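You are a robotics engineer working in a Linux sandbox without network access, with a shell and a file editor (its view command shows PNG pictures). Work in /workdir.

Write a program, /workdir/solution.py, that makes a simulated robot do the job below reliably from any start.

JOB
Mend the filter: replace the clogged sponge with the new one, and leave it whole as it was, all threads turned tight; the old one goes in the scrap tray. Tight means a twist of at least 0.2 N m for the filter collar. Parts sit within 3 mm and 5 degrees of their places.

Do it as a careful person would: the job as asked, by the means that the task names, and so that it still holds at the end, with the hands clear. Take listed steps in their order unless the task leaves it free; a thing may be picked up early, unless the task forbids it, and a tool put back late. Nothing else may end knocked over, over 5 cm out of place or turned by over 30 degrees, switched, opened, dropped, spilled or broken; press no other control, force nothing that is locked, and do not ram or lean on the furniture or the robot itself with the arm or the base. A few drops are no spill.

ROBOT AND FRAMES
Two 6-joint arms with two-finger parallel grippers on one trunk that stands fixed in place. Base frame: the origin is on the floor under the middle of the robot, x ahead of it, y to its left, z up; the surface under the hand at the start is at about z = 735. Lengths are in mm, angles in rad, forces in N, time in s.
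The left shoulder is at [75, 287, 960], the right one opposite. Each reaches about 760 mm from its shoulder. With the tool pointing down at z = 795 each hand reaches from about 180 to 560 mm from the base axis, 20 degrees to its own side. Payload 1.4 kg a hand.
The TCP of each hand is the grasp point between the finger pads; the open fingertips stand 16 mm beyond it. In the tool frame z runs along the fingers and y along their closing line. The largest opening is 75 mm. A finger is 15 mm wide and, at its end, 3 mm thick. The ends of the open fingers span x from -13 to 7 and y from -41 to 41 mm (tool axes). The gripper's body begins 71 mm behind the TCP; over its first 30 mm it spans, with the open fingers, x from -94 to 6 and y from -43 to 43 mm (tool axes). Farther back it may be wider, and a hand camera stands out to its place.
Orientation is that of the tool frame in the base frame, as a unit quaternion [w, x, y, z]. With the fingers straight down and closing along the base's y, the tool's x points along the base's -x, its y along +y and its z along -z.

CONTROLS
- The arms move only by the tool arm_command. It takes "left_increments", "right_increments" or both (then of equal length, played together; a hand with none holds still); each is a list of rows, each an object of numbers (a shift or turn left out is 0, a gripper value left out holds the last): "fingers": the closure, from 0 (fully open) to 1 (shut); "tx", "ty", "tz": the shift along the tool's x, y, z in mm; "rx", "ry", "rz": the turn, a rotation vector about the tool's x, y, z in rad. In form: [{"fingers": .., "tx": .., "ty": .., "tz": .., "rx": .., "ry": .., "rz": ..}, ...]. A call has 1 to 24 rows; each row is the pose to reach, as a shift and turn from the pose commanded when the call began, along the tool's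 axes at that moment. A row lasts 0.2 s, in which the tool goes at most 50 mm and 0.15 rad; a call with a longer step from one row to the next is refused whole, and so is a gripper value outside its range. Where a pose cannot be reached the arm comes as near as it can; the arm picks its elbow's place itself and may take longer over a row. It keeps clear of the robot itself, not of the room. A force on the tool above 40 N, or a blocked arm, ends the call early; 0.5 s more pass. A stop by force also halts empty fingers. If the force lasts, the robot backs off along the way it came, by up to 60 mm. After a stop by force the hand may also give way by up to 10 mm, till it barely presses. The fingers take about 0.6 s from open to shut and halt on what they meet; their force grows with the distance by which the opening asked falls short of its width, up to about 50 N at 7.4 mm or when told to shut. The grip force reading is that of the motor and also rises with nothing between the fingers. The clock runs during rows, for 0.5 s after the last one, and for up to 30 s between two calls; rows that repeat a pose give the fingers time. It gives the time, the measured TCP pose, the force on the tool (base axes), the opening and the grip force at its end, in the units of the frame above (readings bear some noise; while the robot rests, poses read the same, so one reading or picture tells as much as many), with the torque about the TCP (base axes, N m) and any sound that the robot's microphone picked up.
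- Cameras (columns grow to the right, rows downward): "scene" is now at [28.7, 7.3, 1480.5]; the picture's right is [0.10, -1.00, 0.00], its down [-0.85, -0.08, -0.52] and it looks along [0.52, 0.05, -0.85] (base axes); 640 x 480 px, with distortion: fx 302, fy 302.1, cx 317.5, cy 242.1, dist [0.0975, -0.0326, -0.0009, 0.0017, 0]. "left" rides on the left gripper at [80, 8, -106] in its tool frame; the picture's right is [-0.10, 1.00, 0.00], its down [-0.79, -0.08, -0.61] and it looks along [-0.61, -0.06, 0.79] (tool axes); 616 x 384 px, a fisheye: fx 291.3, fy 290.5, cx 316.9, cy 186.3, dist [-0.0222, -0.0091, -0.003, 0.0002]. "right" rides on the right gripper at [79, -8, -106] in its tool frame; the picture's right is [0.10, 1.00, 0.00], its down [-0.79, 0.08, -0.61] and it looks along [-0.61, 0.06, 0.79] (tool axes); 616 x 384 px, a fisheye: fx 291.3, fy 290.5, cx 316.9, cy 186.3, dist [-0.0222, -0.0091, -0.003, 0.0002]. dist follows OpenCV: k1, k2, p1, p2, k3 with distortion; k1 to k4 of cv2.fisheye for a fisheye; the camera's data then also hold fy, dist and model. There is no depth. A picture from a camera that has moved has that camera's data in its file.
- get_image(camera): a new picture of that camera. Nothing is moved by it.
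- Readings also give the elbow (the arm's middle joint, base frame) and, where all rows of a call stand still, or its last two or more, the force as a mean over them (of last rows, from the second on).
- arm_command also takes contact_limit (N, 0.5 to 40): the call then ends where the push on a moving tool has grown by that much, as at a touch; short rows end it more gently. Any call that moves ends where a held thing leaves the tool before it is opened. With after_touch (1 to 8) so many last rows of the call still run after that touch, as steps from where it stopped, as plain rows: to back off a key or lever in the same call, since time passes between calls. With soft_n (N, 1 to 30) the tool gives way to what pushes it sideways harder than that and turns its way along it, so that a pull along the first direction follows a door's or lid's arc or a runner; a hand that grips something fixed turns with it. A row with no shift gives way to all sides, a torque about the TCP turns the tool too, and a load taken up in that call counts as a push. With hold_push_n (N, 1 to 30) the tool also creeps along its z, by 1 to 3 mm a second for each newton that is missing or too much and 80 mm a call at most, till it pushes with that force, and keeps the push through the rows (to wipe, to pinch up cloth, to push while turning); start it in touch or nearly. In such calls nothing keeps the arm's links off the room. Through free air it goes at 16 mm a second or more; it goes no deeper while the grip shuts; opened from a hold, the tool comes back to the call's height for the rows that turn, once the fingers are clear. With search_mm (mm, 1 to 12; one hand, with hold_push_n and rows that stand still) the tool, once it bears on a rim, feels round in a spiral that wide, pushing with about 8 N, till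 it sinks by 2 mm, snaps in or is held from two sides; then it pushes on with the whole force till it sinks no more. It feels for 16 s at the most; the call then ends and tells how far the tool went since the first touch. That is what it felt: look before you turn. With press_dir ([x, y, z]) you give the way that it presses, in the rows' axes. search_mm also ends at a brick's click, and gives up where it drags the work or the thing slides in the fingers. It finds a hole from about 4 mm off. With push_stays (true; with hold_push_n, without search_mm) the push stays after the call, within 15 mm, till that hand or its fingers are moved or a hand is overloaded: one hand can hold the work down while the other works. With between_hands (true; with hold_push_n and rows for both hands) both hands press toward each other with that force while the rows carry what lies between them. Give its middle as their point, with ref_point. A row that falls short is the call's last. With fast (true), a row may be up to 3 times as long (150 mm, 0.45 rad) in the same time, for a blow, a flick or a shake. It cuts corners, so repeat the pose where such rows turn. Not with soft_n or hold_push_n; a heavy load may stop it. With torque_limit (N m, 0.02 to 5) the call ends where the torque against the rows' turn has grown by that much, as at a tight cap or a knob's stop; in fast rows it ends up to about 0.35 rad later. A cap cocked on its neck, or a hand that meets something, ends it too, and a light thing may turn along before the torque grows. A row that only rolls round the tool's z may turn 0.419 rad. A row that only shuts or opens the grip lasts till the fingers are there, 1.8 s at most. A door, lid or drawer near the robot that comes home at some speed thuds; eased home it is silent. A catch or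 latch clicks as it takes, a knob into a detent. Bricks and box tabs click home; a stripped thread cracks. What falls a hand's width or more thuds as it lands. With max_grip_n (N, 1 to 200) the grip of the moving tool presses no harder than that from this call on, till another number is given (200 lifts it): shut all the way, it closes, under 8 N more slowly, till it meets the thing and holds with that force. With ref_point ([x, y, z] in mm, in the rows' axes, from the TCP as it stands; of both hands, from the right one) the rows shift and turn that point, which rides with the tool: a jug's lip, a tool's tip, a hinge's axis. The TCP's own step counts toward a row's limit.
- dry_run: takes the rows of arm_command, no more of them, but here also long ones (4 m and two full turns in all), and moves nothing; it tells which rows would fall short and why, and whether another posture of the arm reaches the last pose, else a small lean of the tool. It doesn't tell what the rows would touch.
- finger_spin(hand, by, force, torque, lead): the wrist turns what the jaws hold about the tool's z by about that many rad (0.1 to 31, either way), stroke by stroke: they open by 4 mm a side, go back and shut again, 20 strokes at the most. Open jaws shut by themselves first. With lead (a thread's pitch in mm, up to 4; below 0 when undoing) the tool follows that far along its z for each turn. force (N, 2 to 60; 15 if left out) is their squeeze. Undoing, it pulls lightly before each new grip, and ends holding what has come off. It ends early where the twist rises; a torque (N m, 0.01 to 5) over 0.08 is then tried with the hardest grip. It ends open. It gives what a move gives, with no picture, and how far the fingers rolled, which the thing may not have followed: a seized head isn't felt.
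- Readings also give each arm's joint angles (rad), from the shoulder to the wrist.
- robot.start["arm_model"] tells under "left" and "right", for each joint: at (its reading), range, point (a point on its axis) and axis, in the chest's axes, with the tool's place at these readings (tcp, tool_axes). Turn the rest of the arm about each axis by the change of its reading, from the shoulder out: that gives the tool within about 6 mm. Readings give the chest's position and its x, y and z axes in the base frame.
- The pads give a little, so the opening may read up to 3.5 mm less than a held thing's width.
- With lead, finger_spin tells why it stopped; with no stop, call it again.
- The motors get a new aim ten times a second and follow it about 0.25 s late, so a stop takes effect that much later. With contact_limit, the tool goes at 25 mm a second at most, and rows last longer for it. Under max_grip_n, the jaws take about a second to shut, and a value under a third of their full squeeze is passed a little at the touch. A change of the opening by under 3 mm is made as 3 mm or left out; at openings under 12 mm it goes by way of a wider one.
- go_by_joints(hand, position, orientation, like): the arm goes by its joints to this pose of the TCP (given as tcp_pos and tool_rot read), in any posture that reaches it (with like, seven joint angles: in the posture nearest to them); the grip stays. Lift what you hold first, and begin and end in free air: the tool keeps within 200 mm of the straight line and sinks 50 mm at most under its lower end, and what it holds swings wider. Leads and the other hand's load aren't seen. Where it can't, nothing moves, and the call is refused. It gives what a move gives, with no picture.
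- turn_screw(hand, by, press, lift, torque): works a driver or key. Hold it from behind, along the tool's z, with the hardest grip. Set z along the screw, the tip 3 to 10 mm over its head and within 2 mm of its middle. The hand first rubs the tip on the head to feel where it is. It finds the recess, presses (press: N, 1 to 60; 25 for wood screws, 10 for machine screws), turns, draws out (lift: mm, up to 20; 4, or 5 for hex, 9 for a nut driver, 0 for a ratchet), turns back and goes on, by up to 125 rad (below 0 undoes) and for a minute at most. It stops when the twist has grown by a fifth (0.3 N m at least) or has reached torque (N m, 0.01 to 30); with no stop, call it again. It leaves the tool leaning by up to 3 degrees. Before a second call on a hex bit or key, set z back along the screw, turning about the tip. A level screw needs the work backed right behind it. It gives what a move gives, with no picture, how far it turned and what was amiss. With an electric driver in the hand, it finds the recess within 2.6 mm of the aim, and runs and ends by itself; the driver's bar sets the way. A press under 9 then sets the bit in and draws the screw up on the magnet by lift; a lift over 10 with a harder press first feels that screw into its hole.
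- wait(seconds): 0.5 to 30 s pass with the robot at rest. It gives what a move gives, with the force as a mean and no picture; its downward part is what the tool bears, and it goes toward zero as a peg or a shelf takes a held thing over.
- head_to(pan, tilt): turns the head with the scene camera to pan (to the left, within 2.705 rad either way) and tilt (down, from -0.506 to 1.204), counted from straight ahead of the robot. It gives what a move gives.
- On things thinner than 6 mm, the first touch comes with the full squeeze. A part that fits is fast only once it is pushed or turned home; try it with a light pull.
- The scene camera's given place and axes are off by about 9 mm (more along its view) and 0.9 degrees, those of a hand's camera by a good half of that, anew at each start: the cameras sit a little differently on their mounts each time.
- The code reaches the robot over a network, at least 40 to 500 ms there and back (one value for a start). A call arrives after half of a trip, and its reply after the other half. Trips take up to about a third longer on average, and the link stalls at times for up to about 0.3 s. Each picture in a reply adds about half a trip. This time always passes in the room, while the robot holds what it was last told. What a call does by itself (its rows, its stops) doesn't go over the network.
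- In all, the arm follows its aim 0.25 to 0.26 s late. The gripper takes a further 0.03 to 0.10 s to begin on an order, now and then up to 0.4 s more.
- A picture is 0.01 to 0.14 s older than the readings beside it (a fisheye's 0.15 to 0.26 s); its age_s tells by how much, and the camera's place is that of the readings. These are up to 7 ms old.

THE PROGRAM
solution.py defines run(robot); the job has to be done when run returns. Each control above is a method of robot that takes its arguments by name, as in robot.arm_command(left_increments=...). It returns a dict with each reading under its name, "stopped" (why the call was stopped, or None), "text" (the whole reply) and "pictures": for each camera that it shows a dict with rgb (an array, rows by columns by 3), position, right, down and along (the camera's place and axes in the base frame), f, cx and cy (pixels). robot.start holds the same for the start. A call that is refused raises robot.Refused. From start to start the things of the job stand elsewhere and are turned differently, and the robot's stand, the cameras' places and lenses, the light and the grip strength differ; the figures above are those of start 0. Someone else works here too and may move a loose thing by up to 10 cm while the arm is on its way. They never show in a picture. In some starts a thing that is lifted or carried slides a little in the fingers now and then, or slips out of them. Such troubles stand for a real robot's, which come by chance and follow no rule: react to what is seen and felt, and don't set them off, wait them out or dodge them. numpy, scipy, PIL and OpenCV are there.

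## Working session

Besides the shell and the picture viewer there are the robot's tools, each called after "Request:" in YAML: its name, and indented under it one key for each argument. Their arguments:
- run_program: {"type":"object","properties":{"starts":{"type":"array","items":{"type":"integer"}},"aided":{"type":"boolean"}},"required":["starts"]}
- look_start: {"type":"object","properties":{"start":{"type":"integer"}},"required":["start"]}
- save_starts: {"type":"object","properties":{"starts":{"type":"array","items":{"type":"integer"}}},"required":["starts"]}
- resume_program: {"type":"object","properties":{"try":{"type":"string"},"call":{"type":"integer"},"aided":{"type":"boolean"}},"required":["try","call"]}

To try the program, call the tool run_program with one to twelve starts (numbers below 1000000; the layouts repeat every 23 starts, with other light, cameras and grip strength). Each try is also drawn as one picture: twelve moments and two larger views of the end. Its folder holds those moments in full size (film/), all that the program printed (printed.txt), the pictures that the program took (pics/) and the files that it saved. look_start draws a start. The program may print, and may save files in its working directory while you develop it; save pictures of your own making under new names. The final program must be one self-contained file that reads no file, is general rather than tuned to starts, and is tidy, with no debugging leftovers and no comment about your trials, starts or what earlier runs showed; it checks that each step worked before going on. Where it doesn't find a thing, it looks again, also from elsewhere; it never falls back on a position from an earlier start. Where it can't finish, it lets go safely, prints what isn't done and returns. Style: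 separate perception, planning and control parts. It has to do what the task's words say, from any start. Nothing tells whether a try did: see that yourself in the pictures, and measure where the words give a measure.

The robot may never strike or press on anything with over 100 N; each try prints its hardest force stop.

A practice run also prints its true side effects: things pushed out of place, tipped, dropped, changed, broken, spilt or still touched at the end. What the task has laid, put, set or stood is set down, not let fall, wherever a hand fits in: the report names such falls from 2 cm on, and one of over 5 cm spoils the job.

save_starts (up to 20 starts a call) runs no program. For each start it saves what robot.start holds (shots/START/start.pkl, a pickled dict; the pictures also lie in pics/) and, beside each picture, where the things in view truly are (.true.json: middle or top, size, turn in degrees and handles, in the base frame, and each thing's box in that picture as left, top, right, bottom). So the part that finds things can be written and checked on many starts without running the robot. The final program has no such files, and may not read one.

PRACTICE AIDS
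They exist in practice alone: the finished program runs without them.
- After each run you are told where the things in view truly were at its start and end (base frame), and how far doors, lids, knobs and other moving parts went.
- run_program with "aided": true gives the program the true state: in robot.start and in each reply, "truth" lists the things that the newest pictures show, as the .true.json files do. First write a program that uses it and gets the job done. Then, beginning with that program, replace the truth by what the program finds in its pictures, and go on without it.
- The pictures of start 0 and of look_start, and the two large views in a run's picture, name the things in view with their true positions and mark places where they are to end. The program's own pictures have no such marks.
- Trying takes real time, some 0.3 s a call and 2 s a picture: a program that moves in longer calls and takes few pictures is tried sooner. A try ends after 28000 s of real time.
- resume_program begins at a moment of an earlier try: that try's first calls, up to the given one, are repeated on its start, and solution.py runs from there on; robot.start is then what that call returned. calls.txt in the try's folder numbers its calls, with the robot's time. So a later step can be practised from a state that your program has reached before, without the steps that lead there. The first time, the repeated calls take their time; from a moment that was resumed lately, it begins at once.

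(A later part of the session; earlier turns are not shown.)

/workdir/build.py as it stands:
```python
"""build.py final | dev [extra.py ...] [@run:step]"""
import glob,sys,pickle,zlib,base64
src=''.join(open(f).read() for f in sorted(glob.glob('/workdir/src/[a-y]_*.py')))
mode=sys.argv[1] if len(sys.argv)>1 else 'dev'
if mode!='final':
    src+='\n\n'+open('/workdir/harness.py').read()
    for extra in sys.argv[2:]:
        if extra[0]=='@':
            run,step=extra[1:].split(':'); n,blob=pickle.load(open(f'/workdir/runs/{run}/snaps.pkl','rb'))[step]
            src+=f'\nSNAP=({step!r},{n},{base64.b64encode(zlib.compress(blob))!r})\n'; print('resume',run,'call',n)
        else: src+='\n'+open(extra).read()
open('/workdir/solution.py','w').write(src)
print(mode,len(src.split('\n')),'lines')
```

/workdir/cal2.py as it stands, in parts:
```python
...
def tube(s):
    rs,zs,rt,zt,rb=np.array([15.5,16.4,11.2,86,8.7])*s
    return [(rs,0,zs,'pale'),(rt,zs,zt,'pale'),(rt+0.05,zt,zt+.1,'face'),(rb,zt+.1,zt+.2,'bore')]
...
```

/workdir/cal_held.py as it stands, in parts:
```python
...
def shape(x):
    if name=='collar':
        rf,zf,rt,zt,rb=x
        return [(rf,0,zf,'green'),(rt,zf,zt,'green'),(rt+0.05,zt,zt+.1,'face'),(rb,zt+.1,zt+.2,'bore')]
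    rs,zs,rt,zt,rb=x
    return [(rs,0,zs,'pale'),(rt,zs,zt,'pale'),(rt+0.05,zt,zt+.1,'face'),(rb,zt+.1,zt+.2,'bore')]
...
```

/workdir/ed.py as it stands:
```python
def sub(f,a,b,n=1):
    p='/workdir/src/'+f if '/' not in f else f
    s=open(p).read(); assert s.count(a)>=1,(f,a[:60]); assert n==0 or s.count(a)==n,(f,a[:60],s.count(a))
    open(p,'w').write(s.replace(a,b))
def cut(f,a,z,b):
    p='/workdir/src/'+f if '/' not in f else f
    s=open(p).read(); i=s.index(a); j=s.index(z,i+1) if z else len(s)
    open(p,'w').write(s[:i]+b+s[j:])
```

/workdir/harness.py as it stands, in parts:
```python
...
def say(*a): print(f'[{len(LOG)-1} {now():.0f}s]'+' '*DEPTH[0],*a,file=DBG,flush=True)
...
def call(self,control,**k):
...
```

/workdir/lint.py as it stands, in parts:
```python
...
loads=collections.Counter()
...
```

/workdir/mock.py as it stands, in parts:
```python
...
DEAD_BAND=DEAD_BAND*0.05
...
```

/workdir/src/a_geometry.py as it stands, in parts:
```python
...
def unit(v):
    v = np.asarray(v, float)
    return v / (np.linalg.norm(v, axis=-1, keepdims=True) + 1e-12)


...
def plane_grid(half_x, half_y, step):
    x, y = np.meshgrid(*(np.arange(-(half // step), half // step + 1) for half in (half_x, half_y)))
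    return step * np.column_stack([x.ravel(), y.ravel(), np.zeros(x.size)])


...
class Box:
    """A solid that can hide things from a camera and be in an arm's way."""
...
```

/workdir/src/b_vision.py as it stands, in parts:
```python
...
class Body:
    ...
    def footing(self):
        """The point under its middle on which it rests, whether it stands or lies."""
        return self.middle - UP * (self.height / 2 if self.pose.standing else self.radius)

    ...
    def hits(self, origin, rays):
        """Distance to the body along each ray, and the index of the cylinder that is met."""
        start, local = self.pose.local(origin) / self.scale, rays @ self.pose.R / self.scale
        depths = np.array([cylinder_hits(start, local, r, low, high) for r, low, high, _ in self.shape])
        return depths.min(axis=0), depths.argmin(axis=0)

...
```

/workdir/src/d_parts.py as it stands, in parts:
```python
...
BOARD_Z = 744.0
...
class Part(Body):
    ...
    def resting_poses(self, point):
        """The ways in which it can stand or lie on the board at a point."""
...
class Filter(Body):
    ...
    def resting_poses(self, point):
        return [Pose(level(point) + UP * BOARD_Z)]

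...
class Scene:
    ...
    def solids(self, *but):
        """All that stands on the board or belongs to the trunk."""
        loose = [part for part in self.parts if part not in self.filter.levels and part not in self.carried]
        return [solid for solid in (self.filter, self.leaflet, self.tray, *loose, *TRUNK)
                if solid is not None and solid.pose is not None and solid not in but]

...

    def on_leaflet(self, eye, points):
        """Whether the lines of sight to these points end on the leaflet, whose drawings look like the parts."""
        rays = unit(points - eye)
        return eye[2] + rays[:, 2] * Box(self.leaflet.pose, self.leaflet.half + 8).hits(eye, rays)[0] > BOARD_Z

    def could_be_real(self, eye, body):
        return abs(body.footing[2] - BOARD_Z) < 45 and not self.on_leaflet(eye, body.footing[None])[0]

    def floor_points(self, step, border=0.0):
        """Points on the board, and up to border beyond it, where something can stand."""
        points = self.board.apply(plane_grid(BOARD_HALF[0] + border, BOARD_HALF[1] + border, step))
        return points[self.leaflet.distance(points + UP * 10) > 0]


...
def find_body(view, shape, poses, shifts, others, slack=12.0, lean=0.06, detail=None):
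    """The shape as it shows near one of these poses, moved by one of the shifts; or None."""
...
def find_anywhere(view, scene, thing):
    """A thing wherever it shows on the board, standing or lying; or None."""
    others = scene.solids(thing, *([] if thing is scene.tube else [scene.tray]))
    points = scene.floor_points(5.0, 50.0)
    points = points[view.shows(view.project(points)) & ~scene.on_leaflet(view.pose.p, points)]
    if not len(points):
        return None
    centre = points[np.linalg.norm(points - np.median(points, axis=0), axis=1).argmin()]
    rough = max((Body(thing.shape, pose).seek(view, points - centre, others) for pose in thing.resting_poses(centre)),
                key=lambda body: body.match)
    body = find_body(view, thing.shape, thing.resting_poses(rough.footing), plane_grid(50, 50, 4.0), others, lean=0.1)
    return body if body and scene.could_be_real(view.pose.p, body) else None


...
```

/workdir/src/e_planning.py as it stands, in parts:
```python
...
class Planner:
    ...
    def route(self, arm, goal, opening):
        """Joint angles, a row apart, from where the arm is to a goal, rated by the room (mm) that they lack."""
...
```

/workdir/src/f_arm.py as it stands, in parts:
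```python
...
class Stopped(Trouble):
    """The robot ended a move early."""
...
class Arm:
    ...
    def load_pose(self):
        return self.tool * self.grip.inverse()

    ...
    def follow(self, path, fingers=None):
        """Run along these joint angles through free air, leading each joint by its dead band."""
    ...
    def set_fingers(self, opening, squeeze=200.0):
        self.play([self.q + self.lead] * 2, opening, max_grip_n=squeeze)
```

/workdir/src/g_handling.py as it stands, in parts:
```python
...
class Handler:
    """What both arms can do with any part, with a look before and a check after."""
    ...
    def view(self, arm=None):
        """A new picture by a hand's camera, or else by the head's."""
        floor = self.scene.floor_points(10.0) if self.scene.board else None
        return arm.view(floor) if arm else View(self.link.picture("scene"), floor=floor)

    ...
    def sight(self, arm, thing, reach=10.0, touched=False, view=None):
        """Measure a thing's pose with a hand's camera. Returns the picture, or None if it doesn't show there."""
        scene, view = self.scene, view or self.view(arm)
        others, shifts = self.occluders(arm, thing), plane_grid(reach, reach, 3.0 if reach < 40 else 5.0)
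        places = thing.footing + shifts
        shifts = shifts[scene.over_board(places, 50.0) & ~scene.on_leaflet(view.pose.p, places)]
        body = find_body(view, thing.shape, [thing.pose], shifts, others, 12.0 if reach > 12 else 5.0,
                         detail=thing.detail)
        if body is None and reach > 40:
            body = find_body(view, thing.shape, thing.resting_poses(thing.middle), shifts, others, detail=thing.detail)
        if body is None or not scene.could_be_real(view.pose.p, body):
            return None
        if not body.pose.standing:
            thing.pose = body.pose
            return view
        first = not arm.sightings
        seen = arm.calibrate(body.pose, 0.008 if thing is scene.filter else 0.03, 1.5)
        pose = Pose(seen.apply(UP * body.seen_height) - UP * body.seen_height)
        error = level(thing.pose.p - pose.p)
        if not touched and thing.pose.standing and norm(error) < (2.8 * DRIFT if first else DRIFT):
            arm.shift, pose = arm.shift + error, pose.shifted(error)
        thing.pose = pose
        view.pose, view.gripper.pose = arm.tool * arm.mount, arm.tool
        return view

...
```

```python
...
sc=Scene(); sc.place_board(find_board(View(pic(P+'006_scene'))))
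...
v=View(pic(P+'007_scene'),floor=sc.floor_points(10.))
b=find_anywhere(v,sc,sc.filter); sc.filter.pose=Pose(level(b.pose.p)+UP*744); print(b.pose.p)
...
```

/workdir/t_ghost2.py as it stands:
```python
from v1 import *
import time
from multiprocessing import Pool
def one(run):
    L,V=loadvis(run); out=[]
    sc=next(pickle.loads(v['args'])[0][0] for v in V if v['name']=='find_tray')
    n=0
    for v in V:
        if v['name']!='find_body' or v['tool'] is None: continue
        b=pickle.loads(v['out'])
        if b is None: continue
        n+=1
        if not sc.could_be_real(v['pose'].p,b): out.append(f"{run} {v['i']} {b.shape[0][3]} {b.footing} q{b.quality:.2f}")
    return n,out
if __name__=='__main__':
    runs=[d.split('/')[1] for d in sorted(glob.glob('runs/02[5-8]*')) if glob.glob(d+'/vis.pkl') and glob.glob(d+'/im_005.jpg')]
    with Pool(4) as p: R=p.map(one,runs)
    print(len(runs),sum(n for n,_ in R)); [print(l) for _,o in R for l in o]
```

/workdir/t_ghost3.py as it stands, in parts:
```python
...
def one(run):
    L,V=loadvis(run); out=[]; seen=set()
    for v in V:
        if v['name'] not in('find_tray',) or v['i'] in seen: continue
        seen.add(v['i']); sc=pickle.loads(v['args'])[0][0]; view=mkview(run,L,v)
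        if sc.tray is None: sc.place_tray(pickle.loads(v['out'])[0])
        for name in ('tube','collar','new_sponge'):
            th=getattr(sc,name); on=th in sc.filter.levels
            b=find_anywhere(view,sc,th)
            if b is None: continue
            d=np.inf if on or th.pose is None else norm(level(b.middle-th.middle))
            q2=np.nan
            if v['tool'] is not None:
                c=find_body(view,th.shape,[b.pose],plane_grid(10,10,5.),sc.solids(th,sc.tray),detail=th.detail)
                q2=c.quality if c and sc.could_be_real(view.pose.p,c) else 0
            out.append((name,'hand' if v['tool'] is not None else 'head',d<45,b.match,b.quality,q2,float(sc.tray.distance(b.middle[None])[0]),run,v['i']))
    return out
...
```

View /workdir/tmp/m.png

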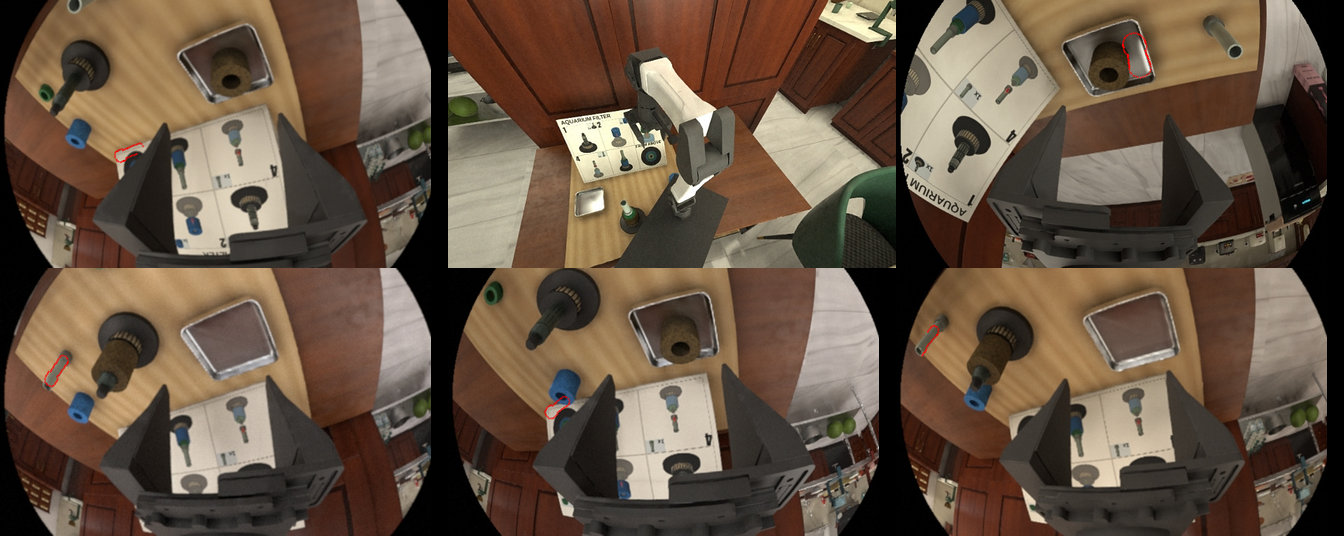

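```bash
cd /workdir && cat > tmp/e.py <<'E'
from ed import *
cut('src/d_parts.py','    def on_leaflet(','    def floor_points(','''    def misleading(self, thing, eye, points):
        """Whether the lines of sight to these points end on something that can be taken for a thing.

        The leaflet has drawings of all parts; its edges and the tray's gleam are as pale as the tube.
        """
        decoys = ((self.leaflet, 25), (self.tray, 8)) if thing is self.tube else ((self.leaflet, 8),)
        rays = unit(points - eye)
        depth = np.min([Box(box.pose, box.half + margin).hits(eye, rays)[0] for box, margin in decoys if box], axis=0)
        return eye[2] + rays[:, 2] * depth > BOARD_Z

    def could_be(self, thing, eye, body):
        """Whether a body that was fitted to a picture may really be this thing, resting on the board."""
        return abs(body.footing[2] - BOARD_Z) < 45 and not self.misleading(thing, eye, body.footing[None])[0]

''')
sub('src/d_parts.py','~scene.on_leaflet(view.pose.p, points)]','~scene.misleading(thing, view.pose.p, points)]')
sub('src/d_parts.py','scene.could_be_real(view.pose.p, body)','scene.could_be(thing, view.pose.p, body)')
sub('src/d_parts.py','rough.footing), plane_grid(50, 50, 4.0)','rough.footing), plane_grid(80, 80, 4.0)')
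sub('src/d_parts.py','scene.solids(thing, *([] if thing is scene.tube else [scene.tray]))','scene.solids(thing, scene.tray)')
sub('src/g_handling.py','~scene.on_leaflet(view.pose.p, places)]','~scene.misleading(thing, view.pose.p, places)]')
sub('src/g_handling.py','scene.could_be_real(view.pose.p, body)','scene.could_be(thing, view.pose.p, body)')
sub('src/g_handling.py','''        if body is None and reach > 40:
            body = find_body(view, thing.shape, thing.resting_poses(thing.middle), shifts, others, detail=thing.detail)
''','''        if reach > 40 and not (body and body.pose.standing):
            poses = [thing.pose, *thing.resting_poses(thing.middle)]
            body = find_body(view, thing.shape, poses, shifts, others, detail=thing.detail)
''')
sub('/workdir/t_ghost3.py','sc.could_be_real(view.pose.p,c)','sc.could_be(th,view.pose.p,c)')
sub('/workdir/t_ghost2.py','''        if not sc.could_be_real(v['pose'].p,b)''','''        if not sc.could_be(sc.tube if b.shape[0][3]=='pale' else None,v['pose'].p,b)''')
sub('/workdir/t_ghost2.py','''    sc=next(pickle.loads(v['args'])[0][0] for v in V if v['name']=='find_tray')''','''    sc=[pickle.loads(v['args'])[0][0] for v in V if v['name']=='find_tray'][-1]''')
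E
./py tmp/e.py 2>&1 || PYTHONPATH=. ./py tmp/e.py; ./py lint.py; ./py t_ghost2.py; ./py t_ghost.py | grep -A1 '^39'; ./py t_ghost3.py
```

```text
unused const _
unused const _
unused const _
36 1997
025_start97 193 blue [ 181.41 -484.46  679.18] q0.42
025_start97 193 blue [ 181.41 -484.46  679.18] q0.42
025_start97 209 blue [ 180.87 -478.36  689.89] q0.43
395_scene [452.23  93.05 744.  ] 0.5294797373215994
(array([270.55, 101.58, 756.54]), array([-0.03,  1.  , -0.09]), 0.8289530917904062, 0.8491522353911211)
--
397_left [614.63 157.28 744.  ] 0.3965700555356028
None
tube head False 5 match [0.41 0.45 0.53 0.57 0.58] q [0.44 0.46 0.51] q2 [nan nan nan nan nan] tray 0
tube hand True 28 match [0.47 0.57 0.66 0.72 0.78] q [0.55 0.76 0.83] q2 [0.53 0.59 0.75 0.81 0.83] tray 0
tube hand False 4 match [0.66 0.67 0.7  0.71 0.71] q [0.65 0.7  0.75] q2 [0.61 0.63 0.68 0.69 0.69] tray 0
collar hand True 22 match [0.68 0.87 0.89 0.92 0.93] q [0.43 0.84 0.87] q2 [0.5  0.69 0.8  0.84 0.84] tray 0
new_sponge head True 23 match [0.76 0.82 0.9  0.92 0.93] q [0.88 0.89 0.89] q2 [nan nan nan nan nan] tray 0
new_sponge hand True 43 match [0.68 0.88 0.92 0.95 0.95] q [0.6  0.88 0.89] q2 [0.63 0.88 0.88 0.88 0.89] tray 0
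tube head [  0.53   0.51    nan 251.6 ] ('027_start120', 6)
tube head [ 0.52  0.44   nan 91.12] ('027_start121', 6)
tube head [  0.56   0.5     nan 298.14] ('027_start128', 6)
tube hand [  0.66   0.65   0.68 295.84] ('027_start128', 125)
tube hand [  0.69   0.66   0.67 315.58] ('027_start128', 149)
tube hand [  0.71   0.73   0.61 331.87] ('028_start145', 122)
tube hand [  0.71   0.75   0.69 330.96] ('028_start145', 144)
tube head [  0.58   0.46    nan 287.94] ('028_start150', 6)
tube head [  0.41   0.46    nan 274.75] ('028_start160', 6)
```

```bash
cd /workdir && cat > x_drop.py <<'E'
# ---- dev only: let carried parts fall now and then ----
DROPS=[0]; RNG=[None]
def travel(self,arm,goal,opening=None):
    path=self.planner.route(arm, goal, max(arm.opening, opening or 0.0))[1]
    if RNG[0] is None: RNG[0]=np.random.default_rng(int(abs(self.link.robot.start['left_tcp_pos'][0]*1000+self.link.robot.start['right_tcp_pos'][1]*77)))
    if arm.load and DROPS[0]<3 and len(path)>3 and RNG[0].random()<(0.2 if arm.load is self.scene.old_sponge else 0.45):
        DROPS[0]+=1; n=RNG[0].integers(1,len(path)+1); arm.follow(path[:n]); w=arm.opening
        say('DROP',arm.load.name,arm.load_pose.p,'filter',self.scene.filter.pose.p)
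        with suppress(Stopped): arm.set_fingers(min(75,w+16))
        self.link.call('wait',seconds=1.0)
        with suppress(Stopped): arm.set_fingers(w if arm.load.soft else 0.0)
        raise Stopped('the held thing left the tool')
    arm.follow(path, opening)
    arm.lead = np.clip(arm.lead, -DEAD_BAND, DEAD_BAND)
Handler.travel=travel
E
./py mock.py 0 drop:tube drop:collar drop:new 2>&1 | tail -3; ./py mock.py 5 drop:tube 2>&1 | tail -3; ./py build.py dev x_drop.py
```

```text
0 sim 692s cpu 53s calls 362 troubles 3 worst (-1, 'filter', 'right', 19) own (37, 209) q3 0.74 {'new sponge': 40.0, 'collar': 90.0, 'lift tube': 108.0} tray [ 0.1 -0.1]
5 sim 595s cpu 36s calls 304 troubles 1 worst (0, 'filter', 'left', 28) own (13, 185) q3 1.07 {'new sponge': 40.0, 'collar': 90.0, 'lift tube': 108.0} tray [-0.1  0.2]
dev 2566 lines
```

Request:
run_program:
  starts: [184,186,187,189,190,192,194,197]
  aided: true

```text
start 184: the program ran to its end; ended at 743 s after 362 calls; force stops 0; side effects: none; picture: runs/030_start184/film.png
truly, at the start (base frame, mm): filter foot middle [433.0, 52.0, 805.0], turned -52.0 degrees; new sponge middle [517.0, -157.0, 769.0], turned 90.0 degrees; filter collar middle [433.0, 52.0, 842.0], turned -52.0 degrees; lift tube middle [433.0, 52.0, 895.0], turned -52.0 degrees; clogged sponge middle [433.0, 52.0, 809.0], turned -52.0 degrees; airlift scrap top [553.0, 227.0, 748.0], turned -90.0 degrees; scrap tray middle [553.0, 227.0, 755.0], turned -90.0 degrees; filter work board middle [601.0, 47.0, 739.0], turned -90.0 degrees
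truly, at the end (base frame, mm): filter foot middle [434.0, 58.0, 805.0], turned -123.0 degrees; new sponge middle [435.0, 58.0, 809.0], turned 69.0 degrees; filter collar middle [434.0, 58.0, 842.0], turned -179.0 degrees; lift tube middle [434.0, 58.0, 895.0], turned -27.0 degrees; clogged sponge middle [562.0, 223.0, 773.0], turned -20.0 degrees; airlift scrap top [553.0, 227.0, 748.0], turned -90.0 degrees

start 186: the program ran to its end; ended at 1075 s after 412 calls; force stops 1, the hardest at 40 N; side effects: none; picture: runs/030_start186/film.png
truly, at the start (base frame, mm): filter foot middle [335.0, -82.0, 805.0], turned -124.0 degrees; new sponge middle [443.0, -258.0, 769.0], turned 96.0 degrees; filter collar middle [335.0, -82.0, 842.0], turned -124.0 degrees; lift tube middle [335.0, -82.0, 895.0], turned -124.0 degrees; clogged sponge middle [335.0, -82.0, 809.0], turned -124.0 degrees; airlift scrap top [470.0, 136.0, 748.0], turned -92.0 degrees; scrap tray middle [470.0, 136.0, 755.0], turned -92.0 degrees; filter work board middle [514.0, -45.0, 739.0], turned -92.0 degrees
truly, at the end (base frame, mm): filter foot middle [337.0, -84.0, 805.0], turned -119.0 degrees; filter collar middle [484.0, -126.0, 752.0], turned -122.0 degrees; lift tube middle [266.0, 58.0, 786.0], turned -127.0 degrees; clogged sponge middle [467.0, 143.0, 773.0], turned 99.0 degrees; airlift scrap top [472.0, 122.0, 748.0], turned -92.0 degrees
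Gave up because the new sponge is nowhere in sight. Not done: put the new sponge on; screw the collar on tight; push the lift tube home.

start 187: the program ran to its end; ended at 1265 s after 507 calls; force stops 0; side effects: none; picture: runs/030_start187/film.png
truly, at the start (base frame, mm): filter foot middle [346.0, -112.0, 805.0], turned -91.0 degrees; new sponge middle [510.0, -202.0, 769.0], turned 115.0 degrees; filter collar middle [346.0, -112.0, 842.0], turned -91.0 degrees; lift tube middle [346.0, -112.0, 895.0], turned -91.0 degrees; clogged sponge middle [346.0, -112.0, 809.0], turned -91.0 degrees; airlift scrap top [468.0, 185.0, 748.0], turned -91.0 degrees; scrap tray middle [468.0, 185.0, 755.0], turned -91.0 degrees; filter work board middle [514.0, 4.0, 739.0], turned -91.0 degrees
truly, at the end (base frame, mm): filter foot middle [370.0, -115.0, 805.0], turned -154.0 degrees; new sponge middle [371.0, -116.0, 809.0], turned 53.0 degrees; filter collar middle [370.0, -115.0, 842.0], turned 157.0 degrees; clogged sponge middle [464.0, 187.0, 773.0], turned -86.0 degrees; scrap tray middle [468.0, 185.0, 755.0], turned -91.0 degrees
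Gave up because no hand can get at the lift tube. Not done: push the lift tube home.

start 189: the program ran to its end; ended at 2632 s after 1193 calls; force stops 2, the hardest at 40 N; side effects: none; picture: runs/030_start189/film.png
truly, at the start (base frame, mm): filter foot middle [237.0, -197.0, 805.0], turned -156.0 degrees; filter collar middle [237.0, -197.0, 842.0], turned -156.0 degrees; lift tube middle [237.0, -197.0, 895.0], turned -156.0 degrees; clogged sponge middle [237.0, -197.0, 809.0], turned -156.0 degrees; airlift scrap top [453.0, -172.0, 748.0], turned -135.0 degrees; filter work board middle [361.0, -335.0, 739.0], turned -135.0 degrees; filter leaflet middle [474.0, -447.0, 877.0], turned -135.0 degrees; scrap tray middle [453.0, -172.0, 755.0], turned -135.0 degrees
truly, at the end (base frame, mm): filter foot middle [222.0, -262.0, 805.0], turned -173.0 degrees; new sponge middle [223.0, -263.0, 809.0], turned 49.0 degrees; filter collar middle [222.0, -263.0, 842.0], turned -62.0 degrees; lift tube middle [329.0, -70.0, 786.0], turned -98.0 degrees; clogged sponge middle [456.0, -174.0, 773.0], turned 176.0 degrees; airlift scrap top [453.0, -172.0, 748.0], turned -135.0 degrees; filter leaflet middle [474.0, -447.0, 877.0], turned -135.0 degrees; filter work board middle [361.0, -335.0, 739.0], turned -135.0 degrees; scrap tray middle [453.0, -172.0, 755.0], turned -135.0 degrees
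Gave up because the collar doesn't come tight. Not done: screw the collar on tight; push the lift tube home.

start 190: the program ran to its end; ended at 1004 s after 441 calls; force stops 0; side effects: none; picture: runs/030_start190/film.png
truly, at the start (base frame, mm): filter foot middle [244.0, 166.0, 805.0], turned -63.0 degrees; new sponge middle [481.0, 189.0, 769.0], turned 70.0 degrees; filter collar middle [244.0, 166.0, 842.0], turned -63.0 degrees; lift tube middle [244.0, 166.0, 895.0], turned -63.0 degrees; clogged sponge middle [244.0, 166.0, 809.0], turned -63.0 degrees; airlift scrap top [210.0, 369.0, 748.0], turned -44.0 degrees; filter leaflet middle [485.0, 393.0, 877.0], turned -44.0 degrees; scrap tray middle [210.0, 369.0, 755.0], turned -44.0 degrees; filter work board middle [374.0, 279.0, 739.0], turned -44.0 degrees
truly, at the end (base frame, mm): filter foot middle [266.0, 158.0, 805.0], turned -95.0 degrees; new sponge middle [266.0, 159.0, 809.0], turned 126.0 degrees; filter collar middle [266.0, 158.0, 842.0], turned -60.0 degrees; lift tube middle [266.0, 158.0, 895.0], turned 128.0 degrees; clogged sponge middle [209.0, 371.0, 773.0], turned 10.0 degrees; airlift scrap top [210.0, 369.0, 748.0], turned -44.0 degrees; scrap tray middle [210.0, 369.0, 755.0], turned -44.0 degrees; filter leaflet middle [485.0, 393.0, 877.0], turned -44.0 degrees; filter work board middle [374.0, 279.0, 739.0], turned -44.0 degrees

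start 192: the program ran to its end; ended at 971 s after 423 calls; force stops 0; side effects: none; picture: runs/030_start192/film.png
truly, at the start (base frame, mm): filter foot middle [418.0, 88.0, 805.0], turned -101.0 degrees; new sponge middle [300.0, 64.0, 769.0], turned 32.0 degrees; filter collar middle [418.0, 88.0, 842.0], turned -101.0 degrees; lift tube middle [418.0, 88.0, 895.0], turned -101.0 degrees; clogged sponge middle [418.0, 88.0, 809.0], turned -101.0 degrees; airlift scrap top [397.0, 299.0, 748.0], turned -88.0 degrees; scrap tray middle [397.0, 299.0, 755.0], turned -88.0 degrees; filter work board middle [455.0, 121.0, 739.0], turned -88.0 degrees; filter leaflet middle [613.0, 128.0, 877.0], turned -88.0 degrees
truly, at the end (base frame, mm): filter foot middle [414.0, 77.0, 805.0], turned -163.0 degrees; new sponge middle [414.0, 77.0, 809.0], turned 5.0 degrees; filter collar middle [414.0, 77.0, 842.0], turned 146.0 degrees; lift tube middle [414.0, 77.0, 895.0], turned -128.0 degrees; clogged sponge middle [395.0, 302.0, 773.0], turned -43.0 degrees; airlift scrap top [397.0, 288.0, 748.0], turned -90.0 degrees; scrap tray middle [397.0, 288.0, 755.0], turned -90.0 degrees

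start 194: the program ran to its end; ended at 932 s after 469 calls; force stops 0; side effects: none; picture: runs/030_start194/film.png
truly, at the start (base frame, mm): filter foot middle [393.0, -117.0, 805.0], turned -78.0 degrees; new sponge middle [567.0, -303.0, 769.0], turned -76.0 degrees; filter collar middle [393.0, -117.0, 842.0], turned -78.0 degrees; lift tube middle [393.0, -117.0, 895.0], turned -78.0 degrees; clogged sponge middle [393.0, -117.0, 809.0], turned -78.0 degrees; airlift scrap top [497.0, 79.0, 748.0], turned -89.0 degrees; scrap tray middle [497.0, 79.0, 755.0], turned -89.0 degrees; filter work board middle [550.0, -100.0, 739.0], turned -89.0 degrees
truly, at the end (base frame, mm): filter foot middle [407.0, -119.0, 805.0], turned -160.0 degrees; new sponge middle [408.0, -120.0, 809.0], turned 73.0 degrees; filter collar middle [407.0, -119.0, 842.0], turned 117.0 degrees; lift tube middle [407.0, -119.0, 895.0], turned -54.0 degrees; clogged sponge middle [495.0, 80.0, 773.0], turned -49.0 degrees; airlift scrap top [497.0, 79.0, 748.0], turned -89.0 degrees

start 197: the program ran to its end; ended at 954 s after 405 calls; force stops 0; side effects: none; picture: runs/030_start197/film.png
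truly, at the start (base frame, mm): filter foot middle [422.0, -53.0, 805.0], turned -69.0 degrees; new sponge middle [476.0, -288.0, 769.0], turned -109.0 degrees; filter collar middle [422.0, -53.0, 842.0], turned -69.0 degrees; lift tube middle [422.0, -53.0, 895.0], turned -69.0 degrees; clogged sponge middle [422.0, -53.0, 809.0], turned -69.0 degrees; airlift scrap top [511.0, 90.0, 748.0], turned -92.0 degrees; filter work board middle [554.0, -92.0, 739.0], turned -92.0 degrees; scrap tray middle [511.0, 90.0, 755.0], turned -92.0 degrees
truly, at the end (base frame, mm): filter foot middle [428.0, -49.0, 805.0], turned -121.0 degrees; new sponge middle [428.0, -49.0, 809.0], turned -99.0 degrees; filter collar middle [428.0, -49.0, 842.0], turned -77.0 degrees; lift tube middle [428.0, -49.0, 895.0], turned -169.0 degrees; clogged sponge middle [509.0, 89.0, 773.0], turned -40.0 degrees; airlift scrap top [511.0, 90.0, 748.0], turned -92.0 degrees
```

```bash
cd /workdir; cat sh.sh; for s in 184 186 187 189 190 192 194 197; do echo "== $s"; grep -E "DROP|TROUBLE" runs/030_start$s/dbg.txt | sed -E 's/ +/ /g' | cut -c1-130 | head -24; done
```

```text
#!/bin/bash
# usage: sh.sh run from to [pattern]
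awk -F'[][ ]' -v a=$2 -v b=$3 '($2>=a && $2<=b) || !/^\[/' runs/$1/dbg.txt | grep -E "${4:-.}" | sed -E 's/ off\[[^]]*\]//; s/ +/ /g; s/\[ /[/g; s/, False, View|, True, View//; s/ tray\[.*//' | cut -c1-${W:-210}
== 184
[202 422s] DROP collar [374.6 -57.9 821.4] filter [410.5 44. 745.6]
[205 426s] TROUBLE in thread_on : the held thing left the tool
== 186
[135 319s] DROP clogged sponge [345.2 -48.8 887.2] filter [338.2 -97.2 745.2]
[138 324s] TROUBLE in set_down : the held thing left the tool
[166 379s] TROUBLE in set_down : stopped in row 9 (left hand): the force on the tool passed its limit at 40 N (the readings are fr
[191 430s] DROP new sponge [335.6 -93.3 926.3] filter [338.2 -97.2 743.6]
[194 434s] TROUBLE in thread_on : the held thing left the tool
[217 501s] TROUBLE in search : a pose was out of reach
[242 574s] TROUBLE in search : the new sponge is nowhere in sight
[266 646s] TROUBLE in search : the new sponge is nowhere in sight
[290 716s] TROUBLE in search : the new sponge is nowhere in sight
[314 787s] TROUBLE in search : the new sponge is nowhere in sight
[338 858s] TROUBLE in search : the new sponge is nowhere in sight
[362 930s] TROUBLE in search : the new sponge is nowhere in sight
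[386 1000s] TROUBLE in search : the new sponge is nowhere in sight
[410 1070s] TROUBLE in search : the new sponge is nowhere in sight
== 187
[40 96s] DROP lift tube [ 324.1 -179.3 916.3] filter [351.7 -97. 744.2]
[43 100s] TROUBLE in set_down : the held thing left the tool
[126 315s] DROP collar [ 329. -135.3 950.7] filter [ 358.4 -102. 743.9]
[129 320s] TROUBLE in set_down : the held thing left the tool
[154 380s] DROP clogged sponge [365.5 -37.6 889.9] filter [ 356.2 -103.4 744.2]
[157 384s] TROUBLE in set_down : the held thing left the tool
[197 479s] TROUBLE in take : the clogged sponge was moved
[286 666s] TROUBLE in thread_on : the collar catches on the post
[394 912s] TROUBLE in inspect : the lift tube can't be made out
[407 951s] TROUBLE in rearrangement : no hand can get at the lift tube
[415 977s] TROUBLE in inspect : the lift tube can't be made out
[431 1029s] TROUBLE in rearrangement : no hand can get at the lift tube
[437 1047s] TROUBLE in rearrangement : no hand can get at the lift tube
[442 1059s] TROUBLE in inspect : the lift tube can't be made out
[457 1106s] TROUBLE in rearrangement : no hand can get at the lift tube
[465 1131s] TROUBLE in inspect : the lift tube can't be made out
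[478 1171s] TROUBLE in inspect : the lift tube can't be made out
[486 1196s] TROUBLE in inspect : the lift tube can't be made out
[504 1255s] TROUBLE in rearrangement : no hand can get at the lift tube
== 189
[200 490s] DROP collar [ 255.2 -200.2 930.7] filter [ 233.8 -194.4 743.9]
[203 495s] TROUBLE in thread_on : the held thing left the tool
[243 575s] TROUBLE in thread_on : the collar catches on the post
[412 978s] TROUBLE in screw_down : the collar doesn't come tight
[534 1273s] TROUBLE in bear : a pose was out of reach
[652 1518s] TROUBLE in screw_down : the collar doesn't come tight
[770 1769s] TROUBLE in screw_down : the collar doesn't come tight
[824 1886s] TROUBLE in bear : stopped in row 5 (right hand): the force on the tool passed its limit at 40 N (the readings are from
[947 2135s] TROUBLE in screw_down : the collar doesn't come tight
[1069 2380s] TROUBLE in bear : a pose was out of reach
[1190 2624s] TROUBLE in screw_down : the collar doesn't come tight
== 190
[42 93s] DROP lift tube [277.5 69.6 842.7] filter [242.4 154.9 743.8]
[45 97s] TROUBLE in set_down : the held thing left the tool
[148 349s] TROUBLE in set_down : the clogged sponge slipped out of the fingers
[193 460s] DROP new sponge [274.3 145.9 898. ] filter [247.6 148.6 743.5]
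[196 464s] TROUBLE in thread_on : the held thing left the tool
[361 828s] DROP lift tube [294. 46.3 865.8] filter [270.4 138.5 743.6]
[364 832s] TROUBLE in thread_on : the held thing left the tool
[379 861s] TROUBLE in take : the lift tube was moved
== 192
[120 287s] DROP collar [365.6 75.3 944.8] filter [407.9 91.9 743.9]
[123 292s] TROUBLE in set_down : the held thing left the tool
[168 388s] DROP new sponge [356. 86.1 901.1] filter [408.4 91.2 744. ]
[171 392s] TROUBLE in thread_on : the held thing left the tool
[197 445s] DROP new sponge [321.1 126.5 877.9] filter [408.4 91.2 743. ]
[200 450s] TROUBLE in set_down : the held thing left the tool
[206 461s] TROUBLE in thread_on : the new sponge slipped out of the fingers
== 194
[112 246s] DROP collar [360.5 -98.1 890.2] filter [ 412.4 -128. 744. ]
[115 250s] TROUBLE in set_down : the held thing left the tool
[154 333s] TROUBLE in take : the new sponge was moved
[169 361s] DROP new sponge [ 436.8 -242.4 895.3] filter [ 411.3 -129.6 744.8]
[172 365s] TROUBLE in thread_on : the held thing left the tool
[194 404s] DROP new sponge [ 374.2 -149.3 939.7] filter [ 411.3 -129.6 743.5]
[197 408s] TROUBLE in thread_on : the held thing left the tool
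[248 500s] TROUBLE in thread_on : the new sponge slipped out of the fingers
== 197
[37 84s] DROP lift tube [ 460. -135.7 928.3] filter [429.8 -60.8 744.4]
[40 88s] TROUBLE in park : the held thing left the tool
[310 738s] DROP lift tube [ 378.2 -185.2 864.4] filter [432.2 -57. 744. ]
[313 742s] TROUBLE in set_down : the held thing left the tool
[339 806s] DROP lift tube [ 350.9 -249.6 818.8] filter [432.2 -57. 741.7]
[342 811s] TROUBLE in set_down : the held thing left the tool
```

```bash
cd /workdir && W=190 ./sh.sh 030_start189 198 300 | grep -v "= settle" | head -64
```

```text
[199 484s] held collar w 38.0 q0.83 [2. 0. 0.7]/[0.3 0.2] rel[109.1 -98.4 57. ] true[108. -95. 59.] collar[351,-291,803]y-159t0
[199 484s] thread_on(right, [233.8 -194.4 833.9]/[0. 0.], 106, 95.00)
[200 490s] DROP collar [255.2 -200.2 930.7] filter [233.8 -194.4 743.9]
[201 491s] TEXT ['heard: thud']
[203 495s] TROUBLE in thread_on : the held thing left the tool
[203 495s] recover()
[205 496s] held collar w 0.0 None rel[21. -5.1 194.1] true[103. 16. 8.] collar[346,-180,752]y103t180
[206 498s] retrieve(collar)
[206 498s] inspect(right, filter)
[208 502s] = sight(right, filter, 135.00) ok Body([235. -197.8 744.4]/[-0.5 -0.8] m0.82 q0.85) -> [233.8 -194.4 744.1] sh[-3.8 1. ] foot[243,-196,805]y-150t0
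[208 502s] level collar None m0.00 q0.20 [-1.9 -0.4 119.6] foot[243,-196,805]y-150t0 collar[346,-180,752]y103t180
[208 502s] search(collar)
[210 507s] = spot(View, collar) True Body([345. -185. 744.3]/[0.1 -0.1] m0.76 q0.65) -> [345.1 -185. 744. ]/[0. 0.]
[210 507s] inspect(right, collar)
[212 512s] = sight(right, collar, 135.00) ok Body([342.3 -174.4 741.6]/[-6.7 -4.2] m0.00 q0.53) -> [345.1 -185. 741.9] sh[-0.4 -7.9] collar[346,-180,752]y103t180
[212 512s] fit_collar()
[212 512s] = transfer(collar, (0.25, 0.12, 0.36)) (right, [-3.5 0. 19. ]/[6.9 0. ])
[212 512s] inspect(right, collar)
[214 515s] = sight(right, collar, 135.00) ok Body([348. -184. 741.]/[-7.7 -3.3] m0.00 q0.56) -> [345.1 -185. 741.3] sh[-2.8 -7.1] collar[346,-180,752]y103t180
[214 515s] = transfer(collar, (0.25, 0.12, 0.36)) (right, [-3.5 0. 19. ]/[6.9 0. ])
[214 515s] take(right, collar, [-3.5 0. 19. ]/[6.9 0. ])
[216 519s] = sight(right, collar, 24.00) ok Body([342.1 -184.6 746.3]/[8.1 5.9] m0.00 q0.50) -> [345.1 -185. 745.2] sh[-2.6 -9.2] collar[346,-180,752]y103t180
[219 524s] = sight(right, collar, 6.00) ok Body([343.7 -185.4 744. ]/[11.4 6.1] m0.00 q0.52) -> [346.7 -185.5 743.7] sh[-2.6 -9.2] collar[346,-180,752]y103t180
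[221 529s] = clasp(right, collar) r [343.2 -188. 764.5] F[-2.3 -1.3 0.9] T[2 -9 -1] w44.7 g58.5
[223 532s] held collar w 44.7 None rel[111.9 8.8 58.5] true[102. 15. 59.] collar[345,-181,803]y103t179
[224 534s] thread_on(right, [233.8 -194.4 834.1]/[0. 0.], 106, 95.00)
[226 539s] = sight(right, filter, 24.00) ok Body([238. -202.9 745.1]/[-0.1 -0.8] m0.83 q0.76) -> [233.8 -194.4 745. ] sh[-5.8 1.3] foot[243,-196,805]y-150t0
[226 539s] held collar w 44.7 None rel[-4.8 8.1 154.3] true[-3. 4. 153.] collar[240,-192,897]y-170t178
[231 549s] = sight(right, filter, 6.00) ok Body([235. -193.6 744.6]/[-0.1 -0.9] m0.85 q0.82) -> [234.3 -195.1 744.5] sh[-5.8 1.3] foot[243,-196,805]y-150t0
[231 549s] held collar w 44.7 None rel[-1. -0.3 133.9] true[1. -5. 133.] collar[244,-201,877]y-170t180
[234 553s] = sight(right, filter, 6.00) ok Body([234.2 -194.7 744.7]/[-0. -0.6] m0.86 q0.82) -> [233.8 -195.7 744.6] sh[-5.8 1.3] foot[243,-196,805]y-150t0
[234 553s] held collar w 44.7 None rel[0.1 0.5 134.3] true[2. -4. 133.] collar[245,-200,877]y-169t180
[237 560s] held collar w 44.7 None rel[0.5 0.5 115.8] true[3. -4. 115.] collar[246,-200,859]y-169t177
[238 562s] = load_height(right) 108.5 r [237.5 -198.2 873.9] F[-0.7 0.7 12.1] T[0 30 1] w44.7 g58.0 foot[243,-196,805]y-150t0 collar[246,-199,859]y-169t176
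[240 567s] held collar w 44.7 None rel[0.6 1.8 115.8] true[3. -4. 115.] collar[246,-199,859]y-170t174
[241 569s] = load_height(right) 108.5 r [237.1 -197.4 873.9] F[-0.4 -0.4 7.4] T[2 12 2] w44.7 g58.3 foot[243,-195,805]y-150t0 collar[246,-199,859]y-170t174
[243 575s] held collar w 44.7 q0.63 [-2.3 0. 3.3]/[-1. 1.3] rel[2. 0.6 108.8] true[2. 0. 108.] collar[247,-199,852]y-169t166
[243 575s] = load_height(right) 105.0 r [238.5 -198.4 867. ] F[1.3 0.9 -0.1] T[0 1 3] w44.7 g58.4 foot[245,-199,805]y-150t0 collar[247,-199,852]y-169t166
[243 575s] TROUBLE in thread_on : the collar catches on the post
[243 575s] recover()
[245 577s] held collar w 44.7 q0.64 [-0.1 0.1 0.1]/[0.2 -0.8] rel[3.4 -1.2 112.3] true[2. 0. 108.] collar[247,-199,852]y-169t166
[246 580s] fit_collar()
[246 580s] thread_on(right, [233.8 -195.7 834.6]/[0. 0.], 106, 95.00)
[248 582s] = sight(right, filter, 24.00) ok Body([235.9 -199. 745.2]/[0.1 0. ] m0.87 q0.81) -> [233.8 -195.7 744.9] sh[-7.9 4.3] foot[245,-198,805]y-150t0
[248 582s] held collar w 44.7 q0.63 [0.5 0.1 -0.5]/[-1.9 3.9] rel[-0.6 5.1 163.4] true[0. 2. 160.] collar[245,-196,904]y-169t166
[251 588s] = sight(right, filter, 6.00) ok Body([234.2 -194.9 744.3]/[-0. -0.5] m0.88 q0.83) -> [234. -195.5 744.3] sh[-7.9 4.3] foot[245,-198,805]y-150t0
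[251 588s] held collar w 44.7 None rel[-0.8 -0.2 134.4] true[0. -3. 131.] collar[245,-201,875]y-170t169
[254 594s] held collar w 44.7 q0.62 [0. 0.2 -0.3]/[2.1 -1.5] rel[0.3 1.7 104.8] true[0. -1. 101.] collar[246,-199,845]y-170t169
[254 594s] = load_height(right) 97.3 r [235.4 -195.1 859.9] F[-0.3 1. 2.5] T[-10 -1 1] w44.7 g58.0 foot[246,-198,805]y-150t0 collar[246,-199,845]y-170t169
[256 597s] held collar w 44.7 None rel[-0.1 1.9 104.1] true[0. -1. 101.] collar[246,-199,845]y-170t171
[257 599s] = load_height(right) 96.9 r [235.4 -195.4 859.4] F[-1.9 0.3 0.3] T[-2 -2 -5] w44.7 g58.6 foot[246,-198,805]y-150t0 collar[246,-199,845]y-170t171
[257 599s] = thread_on r [235.4 -195.4 859.4] F[-1.9 0.3 0.3] T[-2 -2 -5] w44.7 g58.6 foot[246,-198,805]y-150t0 new[245,-199,809]y135t0 collar[246,-199,845]y-170t171 tube[329,-70,786]y-98t0 
[259 608s] = bear(list, [-0. -0. -5.]) r [233.9 -194.3 856.3] F[4.3 2.3 -0.2] T[6 -8 9] w44.7 g58.2 foot[245,-199,805]y-150t0 collar[245,-198,843]y-10t178 tube[329,-70,786]y-98t0
[265 620s] = sight(right, filter, 15.00) ok Body([232.6 -194.4 744. ]/[-0.4 0.8] m0.88 q0.84) -> [232. -192.9 744. ] sh[-7.9 4.3] foot[245,-199,805]y-150t0
[265 620s] level collar 92.62 m0.00 q0.56 [-0.3 1.2 93.4] foot[245,-199,805]y-150t0 collar[245,-198,842]y-11t180
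[265 620s] screw_down(right, [-3.5 0. 19. ]/[6.5 0. ], 2.29, -1.21)
[267 625s] = clasp(right, collar) r [234.2 -194. 854.8] F[0.1 -0.1 -0.2] T[-2 -1 -5] w44.1 g59.0
[268 628s] = bear(list, [-0. -0. -18.]) r [232.2 -193.4 847.9] F[-0.9 -0.4 6.1] T[3 13 10] w43.5 g56.0 foot[245,-199,805]y-150t0 collar[244,-199,838]y-54t180 tube[329,-70,786]y-98t0
[269 631s] = bear(list, [-0. -0. -18.]) r [232.1 -193.3 848.7] F[0.7 1.5 5. ] T[4 9 11] w43.8 g56.3 foot[245,-199,805]y-150t0 collar[244,-199,839]y-104t180 tube[329,-70,786]y-98t0
[270 634s] = bear(list, [-0. -0. -18.]) r [230.4 -196.1 846.6] F[2.7 2.5 1.4] T[6 2 7] w43.8 g55.8 foot[243,-201,805]y-151t0 collar[243,-201,838]y-155t180 tube[329,-70,786]y-98t0
[271 636s] = bear(list, [-0. -0. -18.]) r [227.7 -198.6 845. ] F[2.9 1.6 3.2] T[9 -11 10] w43.8 g57.0 foot[240,-203,805]y-151t0 collar[239,-204,836]y155t180 tube[329,-70,786]y-98t0
[277 649s] = sight(right, filter, 15.00) ok Body([230.1 -196.6 744.2]/[1.1 0.6] m0.85 q0.81) -> [231.6 -195.5 744.1] sh[-7.9 4.3] foot[243,-202,805]y-152t0
[277 649s] level collar 92.64 m0.00 q0.56 [-1. 1. 92.6] foot[243,-202,805]y-152t0 collar[243,-202,842]y154t180
[279 654s] = clasp(right, collar) r [234.7 -198.1 855.5] F[-0.2 0.6 1.4] T[-4 9 2] w44.4 g58.6
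```

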